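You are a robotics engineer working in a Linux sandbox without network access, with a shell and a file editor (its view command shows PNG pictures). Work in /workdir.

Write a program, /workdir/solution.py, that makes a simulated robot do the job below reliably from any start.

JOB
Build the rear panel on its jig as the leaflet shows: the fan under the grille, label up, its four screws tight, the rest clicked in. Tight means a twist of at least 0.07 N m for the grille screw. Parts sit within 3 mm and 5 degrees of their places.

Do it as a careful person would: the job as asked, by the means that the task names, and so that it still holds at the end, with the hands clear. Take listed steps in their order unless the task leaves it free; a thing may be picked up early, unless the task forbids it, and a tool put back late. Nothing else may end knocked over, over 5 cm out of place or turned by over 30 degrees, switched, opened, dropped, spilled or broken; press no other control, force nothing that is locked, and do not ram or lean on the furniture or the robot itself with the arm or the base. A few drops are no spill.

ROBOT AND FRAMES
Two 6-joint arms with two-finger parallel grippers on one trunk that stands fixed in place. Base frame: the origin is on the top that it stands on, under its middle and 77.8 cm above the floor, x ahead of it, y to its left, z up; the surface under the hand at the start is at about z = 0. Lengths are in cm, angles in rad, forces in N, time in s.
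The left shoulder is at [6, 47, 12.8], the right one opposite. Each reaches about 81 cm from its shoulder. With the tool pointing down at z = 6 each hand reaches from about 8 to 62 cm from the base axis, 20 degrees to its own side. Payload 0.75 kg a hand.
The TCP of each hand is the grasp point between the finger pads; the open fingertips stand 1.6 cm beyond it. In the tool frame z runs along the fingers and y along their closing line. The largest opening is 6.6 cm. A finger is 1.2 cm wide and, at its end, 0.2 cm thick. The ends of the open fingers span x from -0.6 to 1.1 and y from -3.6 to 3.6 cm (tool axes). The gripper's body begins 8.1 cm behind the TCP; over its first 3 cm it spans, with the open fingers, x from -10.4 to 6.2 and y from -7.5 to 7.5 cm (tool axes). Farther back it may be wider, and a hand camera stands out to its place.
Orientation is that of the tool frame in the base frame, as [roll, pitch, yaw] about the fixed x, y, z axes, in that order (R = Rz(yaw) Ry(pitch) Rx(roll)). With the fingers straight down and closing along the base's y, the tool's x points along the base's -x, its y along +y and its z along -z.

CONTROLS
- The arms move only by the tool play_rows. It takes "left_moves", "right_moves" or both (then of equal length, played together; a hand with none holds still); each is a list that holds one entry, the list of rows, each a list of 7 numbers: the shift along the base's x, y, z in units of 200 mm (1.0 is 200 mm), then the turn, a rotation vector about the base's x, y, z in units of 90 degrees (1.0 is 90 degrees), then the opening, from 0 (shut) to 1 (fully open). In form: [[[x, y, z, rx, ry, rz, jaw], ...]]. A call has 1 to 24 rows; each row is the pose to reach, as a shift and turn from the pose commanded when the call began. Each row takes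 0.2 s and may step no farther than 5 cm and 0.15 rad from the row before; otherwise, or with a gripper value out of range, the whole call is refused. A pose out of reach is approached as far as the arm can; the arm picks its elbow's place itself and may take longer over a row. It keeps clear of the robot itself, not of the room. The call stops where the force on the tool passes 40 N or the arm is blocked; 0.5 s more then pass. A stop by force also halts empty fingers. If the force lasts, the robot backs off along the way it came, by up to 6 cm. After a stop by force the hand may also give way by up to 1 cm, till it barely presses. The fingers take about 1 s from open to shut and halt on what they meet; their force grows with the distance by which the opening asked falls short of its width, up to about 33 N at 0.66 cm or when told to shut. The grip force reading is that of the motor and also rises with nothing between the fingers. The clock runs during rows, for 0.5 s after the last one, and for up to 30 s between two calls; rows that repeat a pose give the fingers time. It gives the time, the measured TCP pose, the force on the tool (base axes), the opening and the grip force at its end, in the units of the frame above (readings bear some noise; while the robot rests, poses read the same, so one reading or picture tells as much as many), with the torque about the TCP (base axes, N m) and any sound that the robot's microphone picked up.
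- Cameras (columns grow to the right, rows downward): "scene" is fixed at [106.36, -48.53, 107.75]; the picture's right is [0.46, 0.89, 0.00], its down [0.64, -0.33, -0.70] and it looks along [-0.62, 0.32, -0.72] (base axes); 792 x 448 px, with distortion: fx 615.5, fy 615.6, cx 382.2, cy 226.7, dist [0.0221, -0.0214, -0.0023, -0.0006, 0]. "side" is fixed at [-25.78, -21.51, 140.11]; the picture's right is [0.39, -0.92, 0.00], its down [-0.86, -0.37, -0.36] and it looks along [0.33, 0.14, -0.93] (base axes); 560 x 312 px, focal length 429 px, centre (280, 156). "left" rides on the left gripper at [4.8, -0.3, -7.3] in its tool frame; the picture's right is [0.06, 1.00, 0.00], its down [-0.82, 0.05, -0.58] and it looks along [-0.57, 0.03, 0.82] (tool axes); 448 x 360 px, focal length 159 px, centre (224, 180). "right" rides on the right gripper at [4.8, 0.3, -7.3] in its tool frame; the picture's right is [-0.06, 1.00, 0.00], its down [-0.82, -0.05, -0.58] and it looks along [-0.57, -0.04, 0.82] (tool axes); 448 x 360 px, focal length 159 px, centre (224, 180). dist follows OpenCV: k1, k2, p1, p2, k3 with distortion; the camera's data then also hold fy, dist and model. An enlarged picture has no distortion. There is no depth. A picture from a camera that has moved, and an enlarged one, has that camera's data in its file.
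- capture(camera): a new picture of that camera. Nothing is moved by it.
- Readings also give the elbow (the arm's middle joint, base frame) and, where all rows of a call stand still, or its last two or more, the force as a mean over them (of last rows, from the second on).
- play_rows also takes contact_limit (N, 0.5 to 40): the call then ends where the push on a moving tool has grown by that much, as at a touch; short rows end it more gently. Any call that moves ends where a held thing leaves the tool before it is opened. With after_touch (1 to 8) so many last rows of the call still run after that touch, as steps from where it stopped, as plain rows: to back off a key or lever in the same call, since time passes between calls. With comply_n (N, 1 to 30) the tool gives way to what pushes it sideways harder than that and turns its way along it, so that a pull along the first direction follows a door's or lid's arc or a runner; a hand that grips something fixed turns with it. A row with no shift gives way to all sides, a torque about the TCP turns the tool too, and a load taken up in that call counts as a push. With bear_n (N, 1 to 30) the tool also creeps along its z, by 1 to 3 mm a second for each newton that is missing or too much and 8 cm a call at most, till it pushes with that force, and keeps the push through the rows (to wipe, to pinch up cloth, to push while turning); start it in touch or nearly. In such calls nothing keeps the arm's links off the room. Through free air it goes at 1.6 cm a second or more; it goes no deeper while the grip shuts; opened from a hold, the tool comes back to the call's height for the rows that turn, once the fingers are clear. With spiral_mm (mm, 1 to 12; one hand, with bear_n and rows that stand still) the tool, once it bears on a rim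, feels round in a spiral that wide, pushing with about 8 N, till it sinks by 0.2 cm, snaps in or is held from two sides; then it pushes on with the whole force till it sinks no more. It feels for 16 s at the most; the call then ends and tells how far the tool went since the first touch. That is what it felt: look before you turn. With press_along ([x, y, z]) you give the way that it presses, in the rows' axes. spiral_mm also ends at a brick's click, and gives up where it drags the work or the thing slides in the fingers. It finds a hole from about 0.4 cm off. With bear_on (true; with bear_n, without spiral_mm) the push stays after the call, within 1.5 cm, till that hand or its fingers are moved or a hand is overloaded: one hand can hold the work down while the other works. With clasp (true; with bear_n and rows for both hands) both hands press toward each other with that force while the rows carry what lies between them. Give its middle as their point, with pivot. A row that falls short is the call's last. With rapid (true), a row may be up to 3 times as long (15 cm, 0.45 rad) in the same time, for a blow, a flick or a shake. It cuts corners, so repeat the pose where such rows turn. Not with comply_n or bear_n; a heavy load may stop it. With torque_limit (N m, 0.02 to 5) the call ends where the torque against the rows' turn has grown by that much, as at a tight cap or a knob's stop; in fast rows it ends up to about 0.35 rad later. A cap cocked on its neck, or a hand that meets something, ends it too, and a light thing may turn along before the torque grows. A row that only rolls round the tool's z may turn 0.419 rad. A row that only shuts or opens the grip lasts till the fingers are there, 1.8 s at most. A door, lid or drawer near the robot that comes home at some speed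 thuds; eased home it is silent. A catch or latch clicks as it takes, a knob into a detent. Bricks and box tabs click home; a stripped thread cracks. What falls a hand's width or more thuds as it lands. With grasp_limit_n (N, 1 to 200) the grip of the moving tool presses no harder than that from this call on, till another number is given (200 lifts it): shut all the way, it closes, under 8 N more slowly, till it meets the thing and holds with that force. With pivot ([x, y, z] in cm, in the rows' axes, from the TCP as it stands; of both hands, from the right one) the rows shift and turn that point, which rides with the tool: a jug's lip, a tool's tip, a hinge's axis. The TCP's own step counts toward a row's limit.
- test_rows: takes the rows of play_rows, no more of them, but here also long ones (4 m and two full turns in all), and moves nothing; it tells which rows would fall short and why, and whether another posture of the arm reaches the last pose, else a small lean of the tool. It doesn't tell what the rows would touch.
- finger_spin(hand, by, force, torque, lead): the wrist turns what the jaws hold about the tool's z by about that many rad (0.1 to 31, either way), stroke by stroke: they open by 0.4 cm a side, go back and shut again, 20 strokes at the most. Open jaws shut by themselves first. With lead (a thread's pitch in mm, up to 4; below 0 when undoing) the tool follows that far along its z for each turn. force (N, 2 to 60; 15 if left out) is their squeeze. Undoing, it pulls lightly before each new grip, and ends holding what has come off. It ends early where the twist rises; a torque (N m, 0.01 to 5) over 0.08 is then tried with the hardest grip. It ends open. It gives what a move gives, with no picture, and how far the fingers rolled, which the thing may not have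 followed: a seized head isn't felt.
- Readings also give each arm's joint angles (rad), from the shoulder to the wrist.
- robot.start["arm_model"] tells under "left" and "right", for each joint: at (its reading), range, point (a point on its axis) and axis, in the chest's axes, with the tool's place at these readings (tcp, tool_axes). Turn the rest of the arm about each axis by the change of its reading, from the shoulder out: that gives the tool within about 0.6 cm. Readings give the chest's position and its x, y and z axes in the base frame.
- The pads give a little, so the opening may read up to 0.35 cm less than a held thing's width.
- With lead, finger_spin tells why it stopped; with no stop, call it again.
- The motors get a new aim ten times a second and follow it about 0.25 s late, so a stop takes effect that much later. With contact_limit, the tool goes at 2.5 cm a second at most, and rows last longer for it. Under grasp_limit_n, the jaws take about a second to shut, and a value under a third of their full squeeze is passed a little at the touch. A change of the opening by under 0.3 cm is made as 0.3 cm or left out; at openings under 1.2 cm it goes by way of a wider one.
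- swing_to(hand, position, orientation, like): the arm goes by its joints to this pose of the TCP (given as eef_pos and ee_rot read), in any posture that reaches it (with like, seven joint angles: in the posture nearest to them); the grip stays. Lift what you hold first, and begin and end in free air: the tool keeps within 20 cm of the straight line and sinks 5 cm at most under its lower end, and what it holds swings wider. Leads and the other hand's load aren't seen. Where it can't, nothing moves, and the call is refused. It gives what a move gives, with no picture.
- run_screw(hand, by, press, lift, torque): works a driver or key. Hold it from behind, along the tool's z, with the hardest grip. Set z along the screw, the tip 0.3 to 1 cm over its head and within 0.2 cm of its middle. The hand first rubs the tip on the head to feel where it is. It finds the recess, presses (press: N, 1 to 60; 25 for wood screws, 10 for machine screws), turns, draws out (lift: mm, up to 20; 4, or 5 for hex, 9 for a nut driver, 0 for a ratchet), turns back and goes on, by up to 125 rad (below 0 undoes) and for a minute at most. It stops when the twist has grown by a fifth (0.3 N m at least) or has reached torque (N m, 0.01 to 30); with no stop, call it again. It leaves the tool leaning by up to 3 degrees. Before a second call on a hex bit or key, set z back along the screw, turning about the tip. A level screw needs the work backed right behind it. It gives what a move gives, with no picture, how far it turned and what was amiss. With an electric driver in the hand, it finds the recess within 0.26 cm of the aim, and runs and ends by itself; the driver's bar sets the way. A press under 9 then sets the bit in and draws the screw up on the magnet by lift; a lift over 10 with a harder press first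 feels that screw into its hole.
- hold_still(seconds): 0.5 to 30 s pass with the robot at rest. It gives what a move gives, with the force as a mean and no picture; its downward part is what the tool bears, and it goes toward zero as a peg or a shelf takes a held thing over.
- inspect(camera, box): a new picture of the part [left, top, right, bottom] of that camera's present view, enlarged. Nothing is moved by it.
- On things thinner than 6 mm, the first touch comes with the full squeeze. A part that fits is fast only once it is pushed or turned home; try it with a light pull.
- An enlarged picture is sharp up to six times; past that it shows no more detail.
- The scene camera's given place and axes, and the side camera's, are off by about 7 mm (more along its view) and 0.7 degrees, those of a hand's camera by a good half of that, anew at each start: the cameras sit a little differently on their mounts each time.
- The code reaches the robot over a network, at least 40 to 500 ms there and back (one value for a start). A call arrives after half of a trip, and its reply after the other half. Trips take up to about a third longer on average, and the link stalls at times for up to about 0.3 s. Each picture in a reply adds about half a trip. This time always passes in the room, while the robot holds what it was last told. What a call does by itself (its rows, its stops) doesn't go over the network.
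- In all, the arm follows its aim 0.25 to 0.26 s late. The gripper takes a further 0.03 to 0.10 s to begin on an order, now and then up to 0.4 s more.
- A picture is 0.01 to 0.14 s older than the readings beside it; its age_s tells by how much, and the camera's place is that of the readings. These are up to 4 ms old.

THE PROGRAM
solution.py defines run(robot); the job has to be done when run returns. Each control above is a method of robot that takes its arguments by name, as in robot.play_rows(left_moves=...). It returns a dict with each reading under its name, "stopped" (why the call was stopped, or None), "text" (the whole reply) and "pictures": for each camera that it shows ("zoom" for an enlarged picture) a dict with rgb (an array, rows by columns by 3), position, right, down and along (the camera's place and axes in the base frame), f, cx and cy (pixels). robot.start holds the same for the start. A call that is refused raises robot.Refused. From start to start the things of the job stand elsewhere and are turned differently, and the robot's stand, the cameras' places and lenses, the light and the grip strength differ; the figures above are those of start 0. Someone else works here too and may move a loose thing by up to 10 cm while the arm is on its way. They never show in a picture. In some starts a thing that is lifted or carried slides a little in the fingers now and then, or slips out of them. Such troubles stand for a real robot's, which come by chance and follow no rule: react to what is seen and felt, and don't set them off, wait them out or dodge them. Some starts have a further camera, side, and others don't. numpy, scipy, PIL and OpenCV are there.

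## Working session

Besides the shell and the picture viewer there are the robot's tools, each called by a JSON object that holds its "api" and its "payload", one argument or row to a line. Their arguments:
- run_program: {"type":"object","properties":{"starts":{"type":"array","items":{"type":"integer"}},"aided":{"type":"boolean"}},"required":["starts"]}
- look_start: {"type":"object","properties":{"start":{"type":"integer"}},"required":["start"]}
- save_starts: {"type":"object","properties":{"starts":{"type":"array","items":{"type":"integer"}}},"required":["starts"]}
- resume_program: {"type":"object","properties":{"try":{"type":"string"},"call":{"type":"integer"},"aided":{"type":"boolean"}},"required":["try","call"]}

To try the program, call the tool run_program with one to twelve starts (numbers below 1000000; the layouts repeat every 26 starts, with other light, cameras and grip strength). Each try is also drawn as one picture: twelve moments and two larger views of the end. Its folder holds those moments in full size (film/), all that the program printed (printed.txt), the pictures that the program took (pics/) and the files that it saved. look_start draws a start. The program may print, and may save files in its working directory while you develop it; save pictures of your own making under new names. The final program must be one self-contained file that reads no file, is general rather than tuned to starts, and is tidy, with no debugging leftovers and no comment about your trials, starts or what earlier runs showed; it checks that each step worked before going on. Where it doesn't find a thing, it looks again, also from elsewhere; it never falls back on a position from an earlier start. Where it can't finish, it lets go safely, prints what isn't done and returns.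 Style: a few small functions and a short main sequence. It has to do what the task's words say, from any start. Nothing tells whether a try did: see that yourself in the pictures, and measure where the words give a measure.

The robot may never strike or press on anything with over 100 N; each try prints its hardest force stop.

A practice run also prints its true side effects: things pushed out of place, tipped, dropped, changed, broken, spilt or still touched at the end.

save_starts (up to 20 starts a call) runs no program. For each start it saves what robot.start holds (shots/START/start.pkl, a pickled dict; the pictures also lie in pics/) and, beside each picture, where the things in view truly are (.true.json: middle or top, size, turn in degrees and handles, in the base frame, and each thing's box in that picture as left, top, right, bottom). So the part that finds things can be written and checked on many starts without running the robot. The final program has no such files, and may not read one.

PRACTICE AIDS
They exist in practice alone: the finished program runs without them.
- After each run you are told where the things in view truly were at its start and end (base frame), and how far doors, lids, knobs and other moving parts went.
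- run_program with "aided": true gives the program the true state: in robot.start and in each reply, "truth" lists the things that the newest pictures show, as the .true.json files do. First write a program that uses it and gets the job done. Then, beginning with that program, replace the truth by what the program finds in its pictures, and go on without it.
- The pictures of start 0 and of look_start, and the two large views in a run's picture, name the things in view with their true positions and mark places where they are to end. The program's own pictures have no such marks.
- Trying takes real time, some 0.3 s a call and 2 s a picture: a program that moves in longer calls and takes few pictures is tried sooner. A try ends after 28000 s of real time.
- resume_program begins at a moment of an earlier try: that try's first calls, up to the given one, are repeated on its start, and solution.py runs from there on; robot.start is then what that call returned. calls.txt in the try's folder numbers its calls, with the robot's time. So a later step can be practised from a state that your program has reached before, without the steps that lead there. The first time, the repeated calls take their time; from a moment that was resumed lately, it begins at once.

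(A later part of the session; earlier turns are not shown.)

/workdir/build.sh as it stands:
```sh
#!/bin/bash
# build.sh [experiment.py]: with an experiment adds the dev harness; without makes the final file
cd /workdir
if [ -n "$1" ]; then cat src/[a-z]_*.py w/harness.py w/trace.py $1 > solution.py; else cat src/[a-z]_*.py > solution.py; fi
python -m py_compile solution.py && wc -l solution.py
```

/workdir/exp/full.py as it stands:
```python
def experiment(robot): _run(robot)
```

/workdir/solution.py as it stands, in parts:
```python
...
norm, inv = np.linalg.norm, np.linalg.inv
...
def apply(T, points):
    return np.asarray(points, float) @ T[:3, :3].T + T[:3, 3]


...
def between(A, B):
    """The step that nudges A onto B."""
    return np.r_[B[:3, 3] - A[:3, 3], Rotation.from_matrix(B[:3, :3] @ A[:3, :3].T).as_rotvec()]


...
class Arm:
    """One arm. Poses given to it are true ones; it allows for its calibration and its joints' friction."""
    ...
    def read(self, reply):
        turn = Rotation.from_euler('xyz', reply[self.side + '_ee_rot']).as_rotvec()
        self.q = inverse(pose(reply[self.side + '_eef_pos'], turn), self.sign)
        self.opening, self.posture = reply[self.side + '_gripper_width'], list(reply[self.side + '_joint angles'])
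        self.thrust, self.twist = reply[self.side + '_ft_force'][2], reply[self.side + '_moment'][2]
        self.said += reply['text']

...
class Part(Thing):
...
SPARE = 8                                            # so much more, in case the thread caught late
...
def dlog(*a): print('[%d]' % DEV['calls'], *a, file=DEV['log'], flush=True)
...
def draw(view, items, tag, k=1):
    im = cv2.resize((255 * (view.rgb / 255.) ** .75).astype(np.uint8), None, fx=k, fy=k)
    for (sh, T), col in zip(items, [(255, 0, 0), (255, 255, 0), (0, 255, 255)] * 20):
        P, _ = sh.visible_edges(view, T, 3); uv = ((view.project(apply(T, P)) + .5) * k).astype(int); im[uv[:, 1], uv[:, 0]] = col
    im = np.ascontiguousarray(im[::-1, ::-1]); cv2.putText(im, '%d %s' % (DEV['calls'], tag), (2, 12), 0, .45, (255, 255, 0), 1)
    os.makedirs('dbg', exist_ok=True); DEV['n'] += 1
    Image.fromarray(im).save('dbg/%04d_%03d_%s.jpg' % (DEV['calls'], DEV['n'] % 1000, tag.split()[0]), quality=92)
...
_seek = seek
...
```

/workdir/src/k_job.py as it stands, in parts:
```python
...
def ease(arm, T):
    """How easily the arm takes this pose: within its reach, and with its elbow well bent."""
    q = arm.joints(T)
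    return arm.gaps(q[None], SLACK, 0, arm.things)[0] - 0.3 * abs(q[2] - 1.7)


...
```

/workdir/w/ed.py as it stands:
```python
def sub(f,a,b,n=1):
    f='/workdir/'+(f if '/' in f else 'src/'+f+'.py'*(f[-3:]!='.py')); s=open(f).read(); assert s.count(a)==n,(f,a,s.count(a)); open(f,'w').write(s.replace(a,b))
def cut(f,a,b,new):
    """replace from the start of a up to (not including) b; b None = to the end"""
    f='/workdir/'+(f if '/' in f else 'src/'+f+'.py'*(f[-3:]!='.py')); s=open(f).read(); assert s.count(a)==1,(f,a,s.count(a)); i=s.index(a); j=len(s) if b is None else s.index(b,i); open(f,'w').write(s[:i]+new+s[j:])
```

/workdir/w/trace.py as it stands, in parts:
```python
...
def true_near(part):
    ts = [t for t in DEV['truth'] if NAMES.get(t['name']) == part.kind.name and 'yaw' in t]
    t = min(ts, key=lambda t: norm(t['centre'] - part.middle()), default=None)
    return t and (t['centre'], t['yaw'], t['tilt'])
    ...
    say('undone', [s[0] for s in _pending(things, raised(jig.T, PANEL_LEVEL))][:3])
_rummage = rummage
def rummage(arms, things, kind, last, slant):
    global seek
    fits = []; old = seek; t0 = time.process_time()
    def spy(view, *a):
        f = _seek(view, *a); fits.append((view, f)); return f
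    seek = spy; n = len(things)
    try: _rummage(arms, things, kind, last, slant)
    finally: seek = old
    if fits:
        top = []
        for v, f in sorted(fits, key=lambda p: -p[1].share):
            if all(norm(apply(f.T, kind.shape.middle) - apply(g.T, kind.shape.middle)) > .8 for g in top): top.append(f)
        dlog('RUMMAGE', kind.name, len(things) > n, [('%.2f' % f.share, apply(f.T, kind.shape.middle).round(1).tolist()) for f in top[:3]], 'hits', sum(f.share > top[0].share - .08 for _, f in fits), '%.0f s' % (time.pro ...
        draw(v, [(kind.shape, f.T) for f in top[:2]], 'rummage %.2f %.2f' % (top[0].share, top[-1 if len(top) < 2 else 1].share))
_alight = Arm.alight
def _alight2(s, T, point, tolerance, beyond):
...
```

```bash
cd /workdir && cat w/harness.py | head -120; cat src/a_geom.py | sed -n 1,111p
```

```text
# ================================================================ DEV HARNESS (not in the final file)
import pickle, time, os, traceback
from PIL import Image
np.set_printoptions(precision=2, suppress=True, linewidth=200)
DEV = dict(n=0, calls=0, log=open('dev.txt', 'w'), truth={}, views=[], fits=[], replies=[], t0=time.time())
def dlog(*a): print('[%d]' % DEV['calls'], *a, file=DEV['log'], flush=True)
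def say(*a): print('[%d]' % DEV['calls'], *a); dlog(*a)
def extra(text): return ' | '.join(t for t in text.split('\n') if not t.startswith(('left_', 'right_', 'chest', 'time', 'pictures')) and 'joints allow' not in t and 'stops so far' not in t and 'of its own' not in t and t)
class Spy:
    def __init__(s, robot): s.r = robot; s.start = robot.start; s.Refused = robot.Refused; s.take(robot.start)
    def take(s, r):
        if r.get('truth') is not None: DEV['truth'] = r['truth']; note_truth()
        if 'left_ft_force' in r: DEV['force'] = {k: r[k + '_ft_force'] for k in ('left', 'right')}
    def __getattr__(s, name):
        def call(**k):
            DEV['calls'] += 1
            r = getattr(s.r, name)(**k); s.take(r); DEV['last'] = r
            if name not in ('capture', 'inspect', 'test_rows'):
                DEV['replies'].append(dict({k: v for k, v in r.items() if k not in ('pictures', 'text', 'truth')}, call=DEV['calls']))
                side = k.get('hand') or ('left' if 'left_moves' in k else 'right')
                dlog(name, side, {a: (len(b[0]) if a.endswith('moves') else np.round(b, 2).tolist() if not isinstance(b, str) else b) for a, b in k.items()}, 't', r.get('time'), r[side + '_eef_pos'], 'F', r[side + '_ft_force'], 'w', r[side + '_gripper_width'], r[side + '_grasp_force'], r['stopped'] or '', extra(r['text']))
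            elif name == 'test_rows': dlog(name, extra(r['text']))
            return r
        return call
def draw(view, items, tag, k=1):
    im = cv2.resize((255 * (view.rgb / 255.) ** .75).astype(np.uint8), None, fx=k, fy=k)
    for (sh, T), col in zip(items, [(255, 0, 0), (255, 255, 0), (0, 255, 255)] * 20):
        P, _ = sh.visible_edges(view, T, 3); uv = ((view.project(apply(T, P)) + .5) * k).astype(int); im[uv[:, 1], uv[:, 0]] = col
    im = np.ascontiguousarray(im[::-1, ::-1]); cv2.putText(im, '%d %s' % (DEV['calls'], tag), (2, 12), 0, .45, (255, 255, 0), 1)
    os.makedirs('dbg', exist_ok=True); DEV['n'] += 1
    Image.fromarray(im).save('dbg/%04d_%03d_%s.jpg' % (DEV['calls'], DEV['n'] % 1000, tag.split()[0]), quality=92)
def shape_name(sh): return next((k.lower() for k, v in globals().items() if v is sh and k.isupper()), 'x')
_seek = seek
def seek(view, shape, guess, *a, **k):
    f = _seek(view, shape, guess, *a, **k); d = between(guess, f.T); d[3:] *= 57.3
    dlog('fit', shape_name(shape), 'share %.2f' % f.share, 'moved', d, 'at', f.T[:3, 3])
    if DEV.get('quiet'): return f
    DEV['fits'].append(dict(view=len(DEV['views']) - 1, shape=shape_name(shape), guess=guess, args=a, T=f.T, share=f.share, blockers=[(shape_name(s), T) for s, T in view.blockers]))
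    draw(view, [(shape, f.T)], '%s %.2f' % (shape_name(shape), f.share))
    return f
_look = Arm.look
def _look2(s, *a, **k):
    v = _look(s, *a, **k)
    DEV['views'].append(dict(call=DEV['calls'], side=s.side, rgb=v.rgb, f=v.f, cx=v.centre[0] + .5, cy=v.centre[1] + .5, T=v.T, tool=s.tool(), w=s.opening, q=s.q, pic=camera_pose(list(DEV['last']['pictures'].values())[0]), tag=DEV.get('tag'), truth=DEV['truth']))
    return v
Arm.look = _look2
BY_NAME = {k.name: k for k in KINDS}
SHAPES = {k: v for k, v in globals().items() if isinstance(v, Shape)}
def save(tag, arms, things, **more):
    st = dict(call=DEV['calls'], more=more, arms=[{k: (things.index(v) if k == 'load' and v else v) for k, v in vars(a).items() if k not in ('robot', 'things', 'other')} for a in arms],
              things=[{**vars(t), 'kind': t.kind.name, 'shape': None} if isinstance(t, Part) else {**vars(t), 'shape': next((k for k, v in SHAPES.items() if v is t.shape), t.shape.solids)} for t in things])
    pickle.dump(st, open('ck_%s.pkl' % tag, 'wb')); dlog('checkpoint', tag, DEV['calls'])
def restore(robot, run, tag):
    import glob
    st = pickle.load(open(glob.glob('/workdir/runs/%s/ck_%s.pkl' % (run if 'start' in run else run + '_*', tag))[0], 'rb')); DEV['calls'] = st['call']; things = []; arms = []
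    for d in st['things']:
        t = Part(BY_NAME[d['kind']], None) if 'kind' in d else Thing(SHAPES[d['shape']] if isinstance(d['shape'], str) else Shape(d['shape']), None)
        vars(t).update({k: v for k, v in d.items() if k not in ('kind', 'shape') and not (k == 'cover' and 'kind' in d)}); things.append(t)
    things[:3] = robot_things()
    for d in st['arms']:
        a = Arm.__new__(Arm); vars(a).update(d, robot=robot, things=things); a.posture = list(robot.start[a.side + '_joint angles']); a.load = None if d['load'] is None else things[d['load']]; arms.append(a)
    arms[0].other, arms[1].other = arms[::-1]
    DEV['more'] = st['more']
    return arms, things, next(t for t in things if t.shape is JIG)
NAMES = {'exhaust fan': 'fan', 'rear panel': 'panel', 'grille screw': 'screw', 'power inlet': 'inlet', 'snap-in rocker': 'rocker', 'grommet': 'grommet', 'port blank': 'port blank', 'slot blank': 'slot blank'}
def true_part(t):
    k = BY_NAME[NAMES[t['name']]]; R = spin(Z, t['yaw'] + 90 * (k is SLOT_BLANKS)) @ spin(X if k is ROCKERS else Y, t['tilt'])
    return Part(k, pose(t['centre']) @ R @ pose(-k.shape.middle))
def truth(name): return [(t['centre'], t['yaw'], t['tilt']) for t in DEV['truth'] if name in t['name'] and 'yaw' in t]
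def snap(arm, tag, point=None, size=8):
    v = arm.look(apply(arm.tool(), TIP) if point is None else point, size); draw(v, [], tag); return v
def deg(d): return np.r_[d[:3], np.degrees(d[3:])]
_run = run
def run(robot):
    try: experiment(Spy(robot))
    except Enough: print('enough')
    except Exception: print(traceback.format_exc()[-700:])
    finally:
        pickle.dump(DEV['views'], open('views.pkl', 'wb')); pickle.dump(DEV['replies'], open('replies.pkl', 'wb')); pickle.dump(DEV['fits'], open('fits.pkl', 'wb')); print('real %.0f s, %d calls' % (time.time() - DEV['t0'], DEV['calls']))
def relocate(part, off=(.68, .15, 0)):
    ts = [true_part(t) for t in DEV['truth'] if NAMES.get(t['name']) == part.kind.name and 'yaw' in t]
    part.T = pose(off) @ min(ts, key=lambda t: norm(t.T[:3, 3] - part.T[:3, 3])).T
def force(arm): return DEV['force'][arm.side]
_follow = Arm.follow
def _follow2(s, path, *a, **k):
    q0 = s.q; r = _follow(s, path, *a, **k); m = lambda v: (np.array(v) * 1000).round().astype(int).tolist()
    dlog('   follow want', m(path[-1] - q0), 'miss', m(path[-1] - s.q), 'aim-q', m(inverse(s.aim, s.sign) - s.q), 'tip miss', (between(s.tool() @ pose(TIP), s.tool(path[-1]) @ pose(TIP))[:3]).round(2))
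    return r
Arm.follow = _follow2
def nearest_twin(part, T): return min(T @ part.kind.twins, key=lambda t: norm(between(t, part.T)[3:]))
def said(r): return extra(r['text'])
def of(things, k): return [t for t in things if getattr(t, 'kind', None) is k]

_identify = identify
def identify(view, patch, free, kinds, things):
    DEV['quiet'] = True; r = _identify(view, patch, free, kinds, things); DEV['quiet'] = False
    dlog('identify', '%.2f' % r[0], r[2] and (r[2].name, apply(r[1], r[2].shape.middle), r[1][:3, 2]), 'area', patch.sum())
    if r[2] or patch.sum() > 400:
        v = View(dict(rgb=view.rgb.copy(), f=view.f, cx=view.centre[0] + .5, cy=view.centre[1] + .5), view.T, view.blockers)
        v.rgb[(cv2.dilate(patch, np.ones((3, 3))) - patch) > 0] = (0, 255, 255)
        draw(v, [(r[2].shape, r[1])] if r[2] else [], 'id %s %.2f' % (r[2] and r[2].name, r[0]))
    return r
def note_truth():
    for t in DEV['truth']:
        if t['name'] in NAMES and 'yaw' in t: DEV.setdefault('all', {})[t['name'], tuple(np.round(t['centre']))] = t
def compare(things):
    ts = [true_part(t) for t in DEV.get('all', {}).values()]; ps = [t for t in things if isinstance(t, Part)]; out = []
    pairs = [(p, min([t for t in ts if t.kind is p.kind] or [p], key=lambda t: norm(t.middle() - p.middle()))) for p in ps]
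    off = np.median([p.middle() - t.middle() for p, t in pairs], 0)
    for p, t in pairs:
        d = norm(p.middle() - t.middle() - off); a = min(np.degrees(norm(between(p.T @ w, t.T)[3:])) for w in p.kind.twins)
        if p.kind is SCREWS: a = min(np.degrees(np.arccos(np.clip(p.T[:3, 2] @ (spin(Z, f) @ t.T)[:3, 2], -1, 1))) for f in (0, 90, 180, 270))
        if p.kind is ROCKERS: a = min(a, np.degrees(norm(between(p.T, t.T @ spin(X, -164))[3:])))
        if d > .35 or a > 12: out.append('%s at %s off %.2f cm %.0f deg' % (p.kind.name, p.middle().round(1), d, a))
    return off, out
"""Builds the rear panel on its jig with two arms and their hand cameras.

Lengths are in cm, angles in rad unless a name says degrees, poses are 4 x 4 matrices.
"""
from collections import Counter
from contextlib import suppress
from itertools import compress, product

import cv2
import numpy as np
from scipy.optimize import least_squares
from scipy.spatial import ConvexHull
from scipy.spatial.transform import Rotation

# ---------------------------------------------------------------- geometry

X, Y, Z = np.eye(3)
DOWN = np.diag([-1.0, 1.0, -1.0, 1.0])
norm, inv = np.linalg.norm, np.linalg.inv


class Trouble(Exception):
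    """A step did not work out."""


class Lost(Trouble):
    """A part is not where it was taken to be."""

    def __init__(self, part):
        super().__init__('the %s is not where it was' % part.kind.name)
        self.part = part


def pose(place=(0, 0, 0), turn=(0, 0, 0)):
    T = np.eye(4)
    T[:3, :3], T[:3, 3] = cv2.Rodrigues(np.array(turn, float))[0], place
    return T


def spin(axis, degrees):
    return pose(turn=np.radians(degrees) * axis)


def apply(T, points):
    return np.asarray(points, float) @ T[:3, :3].T + T[:3, 3]


def nudge(T, step):
    """T shifted by step[:3] and turned about its own origin by step[3:], in the outer axes."""
    out = pose(turn=step[3:]) @ T
    out[:3, 3] = T[:3, 3] + step[:3]
    return out


def between(A, B):
    """The step that nudges A onto B."""
    return np.r_[B[:3, 3] - A[:3, 3], Rotation.from_matrix(B[:3, :3] @ A[:3, :3].T).as_rotvec()]


def raised(T, height):
    return pose(height * Z) @ T


def heading(vector):
    return np.degrees(np.arctan2(vector[1], vector[0]))


def turns(axis, angles):
    """Rotation matrices about the y (1) or z (2) axis."""
    R = np.zeros(np.shape(angles) + (3, 3))
    i, j = (axis + 1) % 3, (axis + 2) % 3
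    R[..., axis, axis] = 1
    R[..., i, i] = R[..., j, j] = np.cos(angles)
    R[..., j, i] = np.sin(angles)
    R[..., i, j] = -np.sin(angles)
    return R


# ---------------------------------------------------------------- kinematics

UPPER_ARM, FOREARM, HAND = np.array([6.0, 0, 30]), 30.0, 20.0
JOINT_LOW = np.array([-1.5, -1.75, 0.45, -3.0, 0.25, -3.0])
JOINT_HIGH = np.array([2.1, 1.19, 3.05, 3.0, 2.16, 3.0])


def shoulder(sign):
    return np.array([6.0, -47 * sign, 12.8])


def forward(q, sign):
    """Tool poses, elbows and wrists for joint angles (..., 6); sign is 1 right, -1 left."""
    upper = turns(2, sign * q[..., 0]) @ turns(1, q[..., 1])
    fore = upper @ turns(1, q[..., 2])
    T = np.zeros(q.shape[:-1] + (4, 4))
    T[..., :3, :3] = fore @ turns(2, sign * q[..., 3]) @ turns(1, q[..., 4]) @ turns(2, sign * q[..., 5])
    elbow = shoulder(sign) + upper @ UPPER_ARM
    wrist = elbow + FOREARM * fore[..., 2]
    T[..., :3, 3], T[..., 3, 3] = wrist + HAND * T[..., :3, 2], 1
    return T, elbow, wrist


def inverse(T, sign):
    """Elbow-up joint angles for tool poses (..., 4, 4)."""
    x, y, z = np.moveaxis(T[..., :3, 3] - HAND * T[..., :3, 2] - shoulder(sign), -1, 0)
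    upper, crook = norm(UPPER_ARM), np.arctan2(UPPER_ARM[0], UPPER_ARM[2])
    bend = np.arccos(np.clip((x * x + y * y + z * z - upper ** 2 - FOREARM ** 2) / (2 * upper * FOREARM), -1, 1))
    pan = np.arctan2(y, x)
    lift = np.arctan2(np.hypot(x, y), z) - np.arctan2(FOREARM * np.sin(bend), upper + FOREARM * np.cos(bend))
    W = np.swapaxes(turns(2, pan) @ turns(1, lift + bend), -1, -2) @ T[..., :3, :3]
    return np.stack([sign * pan, lift - crook, bend + crook, sign * np.arctan2(W[..., 1, 2], W[..., 0, 2]),
                     np.arccos(np.clip(W[..., 2, 2], -1, 1)), sign * np.arctan2(W[..., 2, 1], -W[..., 2, 0])], -1)
```

```bash
cd /workdir && python - <<'EOF'
exec(open('/workdir/w/ed.py').read())
cut('w/trace.py', "_rummage = rummage", "_alight = Arm.alight", '''_rummage = rummage
def rummage(arms, things, kind, last):
    global seek
    fits = []; old = seek; t0 = time.process_time()
    def spy(view, *a):
        f = _seek(view, *a); fits.append((view, f)); return f
    seek = spy; n = len(things)
    try: _rummage(arms, things, kind, last)
    finally: seek = old
    if len(fits) > 300:
        pairs = sorted(zip(fits[300::2], fits[301::2]), key=lambda p: -min(p[0][1].share, p[1][1].share)); top = []
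        for (v, f), (w, g) in pairs:
            if all(norm(apply(f.T, kind.shape.middle) - apply(h.T, kind.shape.middle)) > .8 or norm(between(f.T, h.T)[3:]) > 1 for h, _ in top): top.append((f, g))
        dlog('RUMMAGE', kind.name, len(things) > n, [('%.2f %.2f' % (f.share, g.share), apply(f.T, kind.shape.middle).round(1).tolist()) for f, g in top[:2]], true_near(Part(kind, top[0][0].T)), '%.0f s' % (time.process_time() - t0))
        draw(v, [(kind.shape, top[0][0].T)], 'rummage %.2f' % top[0][0].share); draw(w, [(kind.shape, top[0][1].T)], 'rummage %.2f' % top[0][1].share)
''')
EOF
./build.sh exp/full.py && python -c "import ast;ast.parse(open('solution.py').read())"
```

```text
1850 solution.py
```

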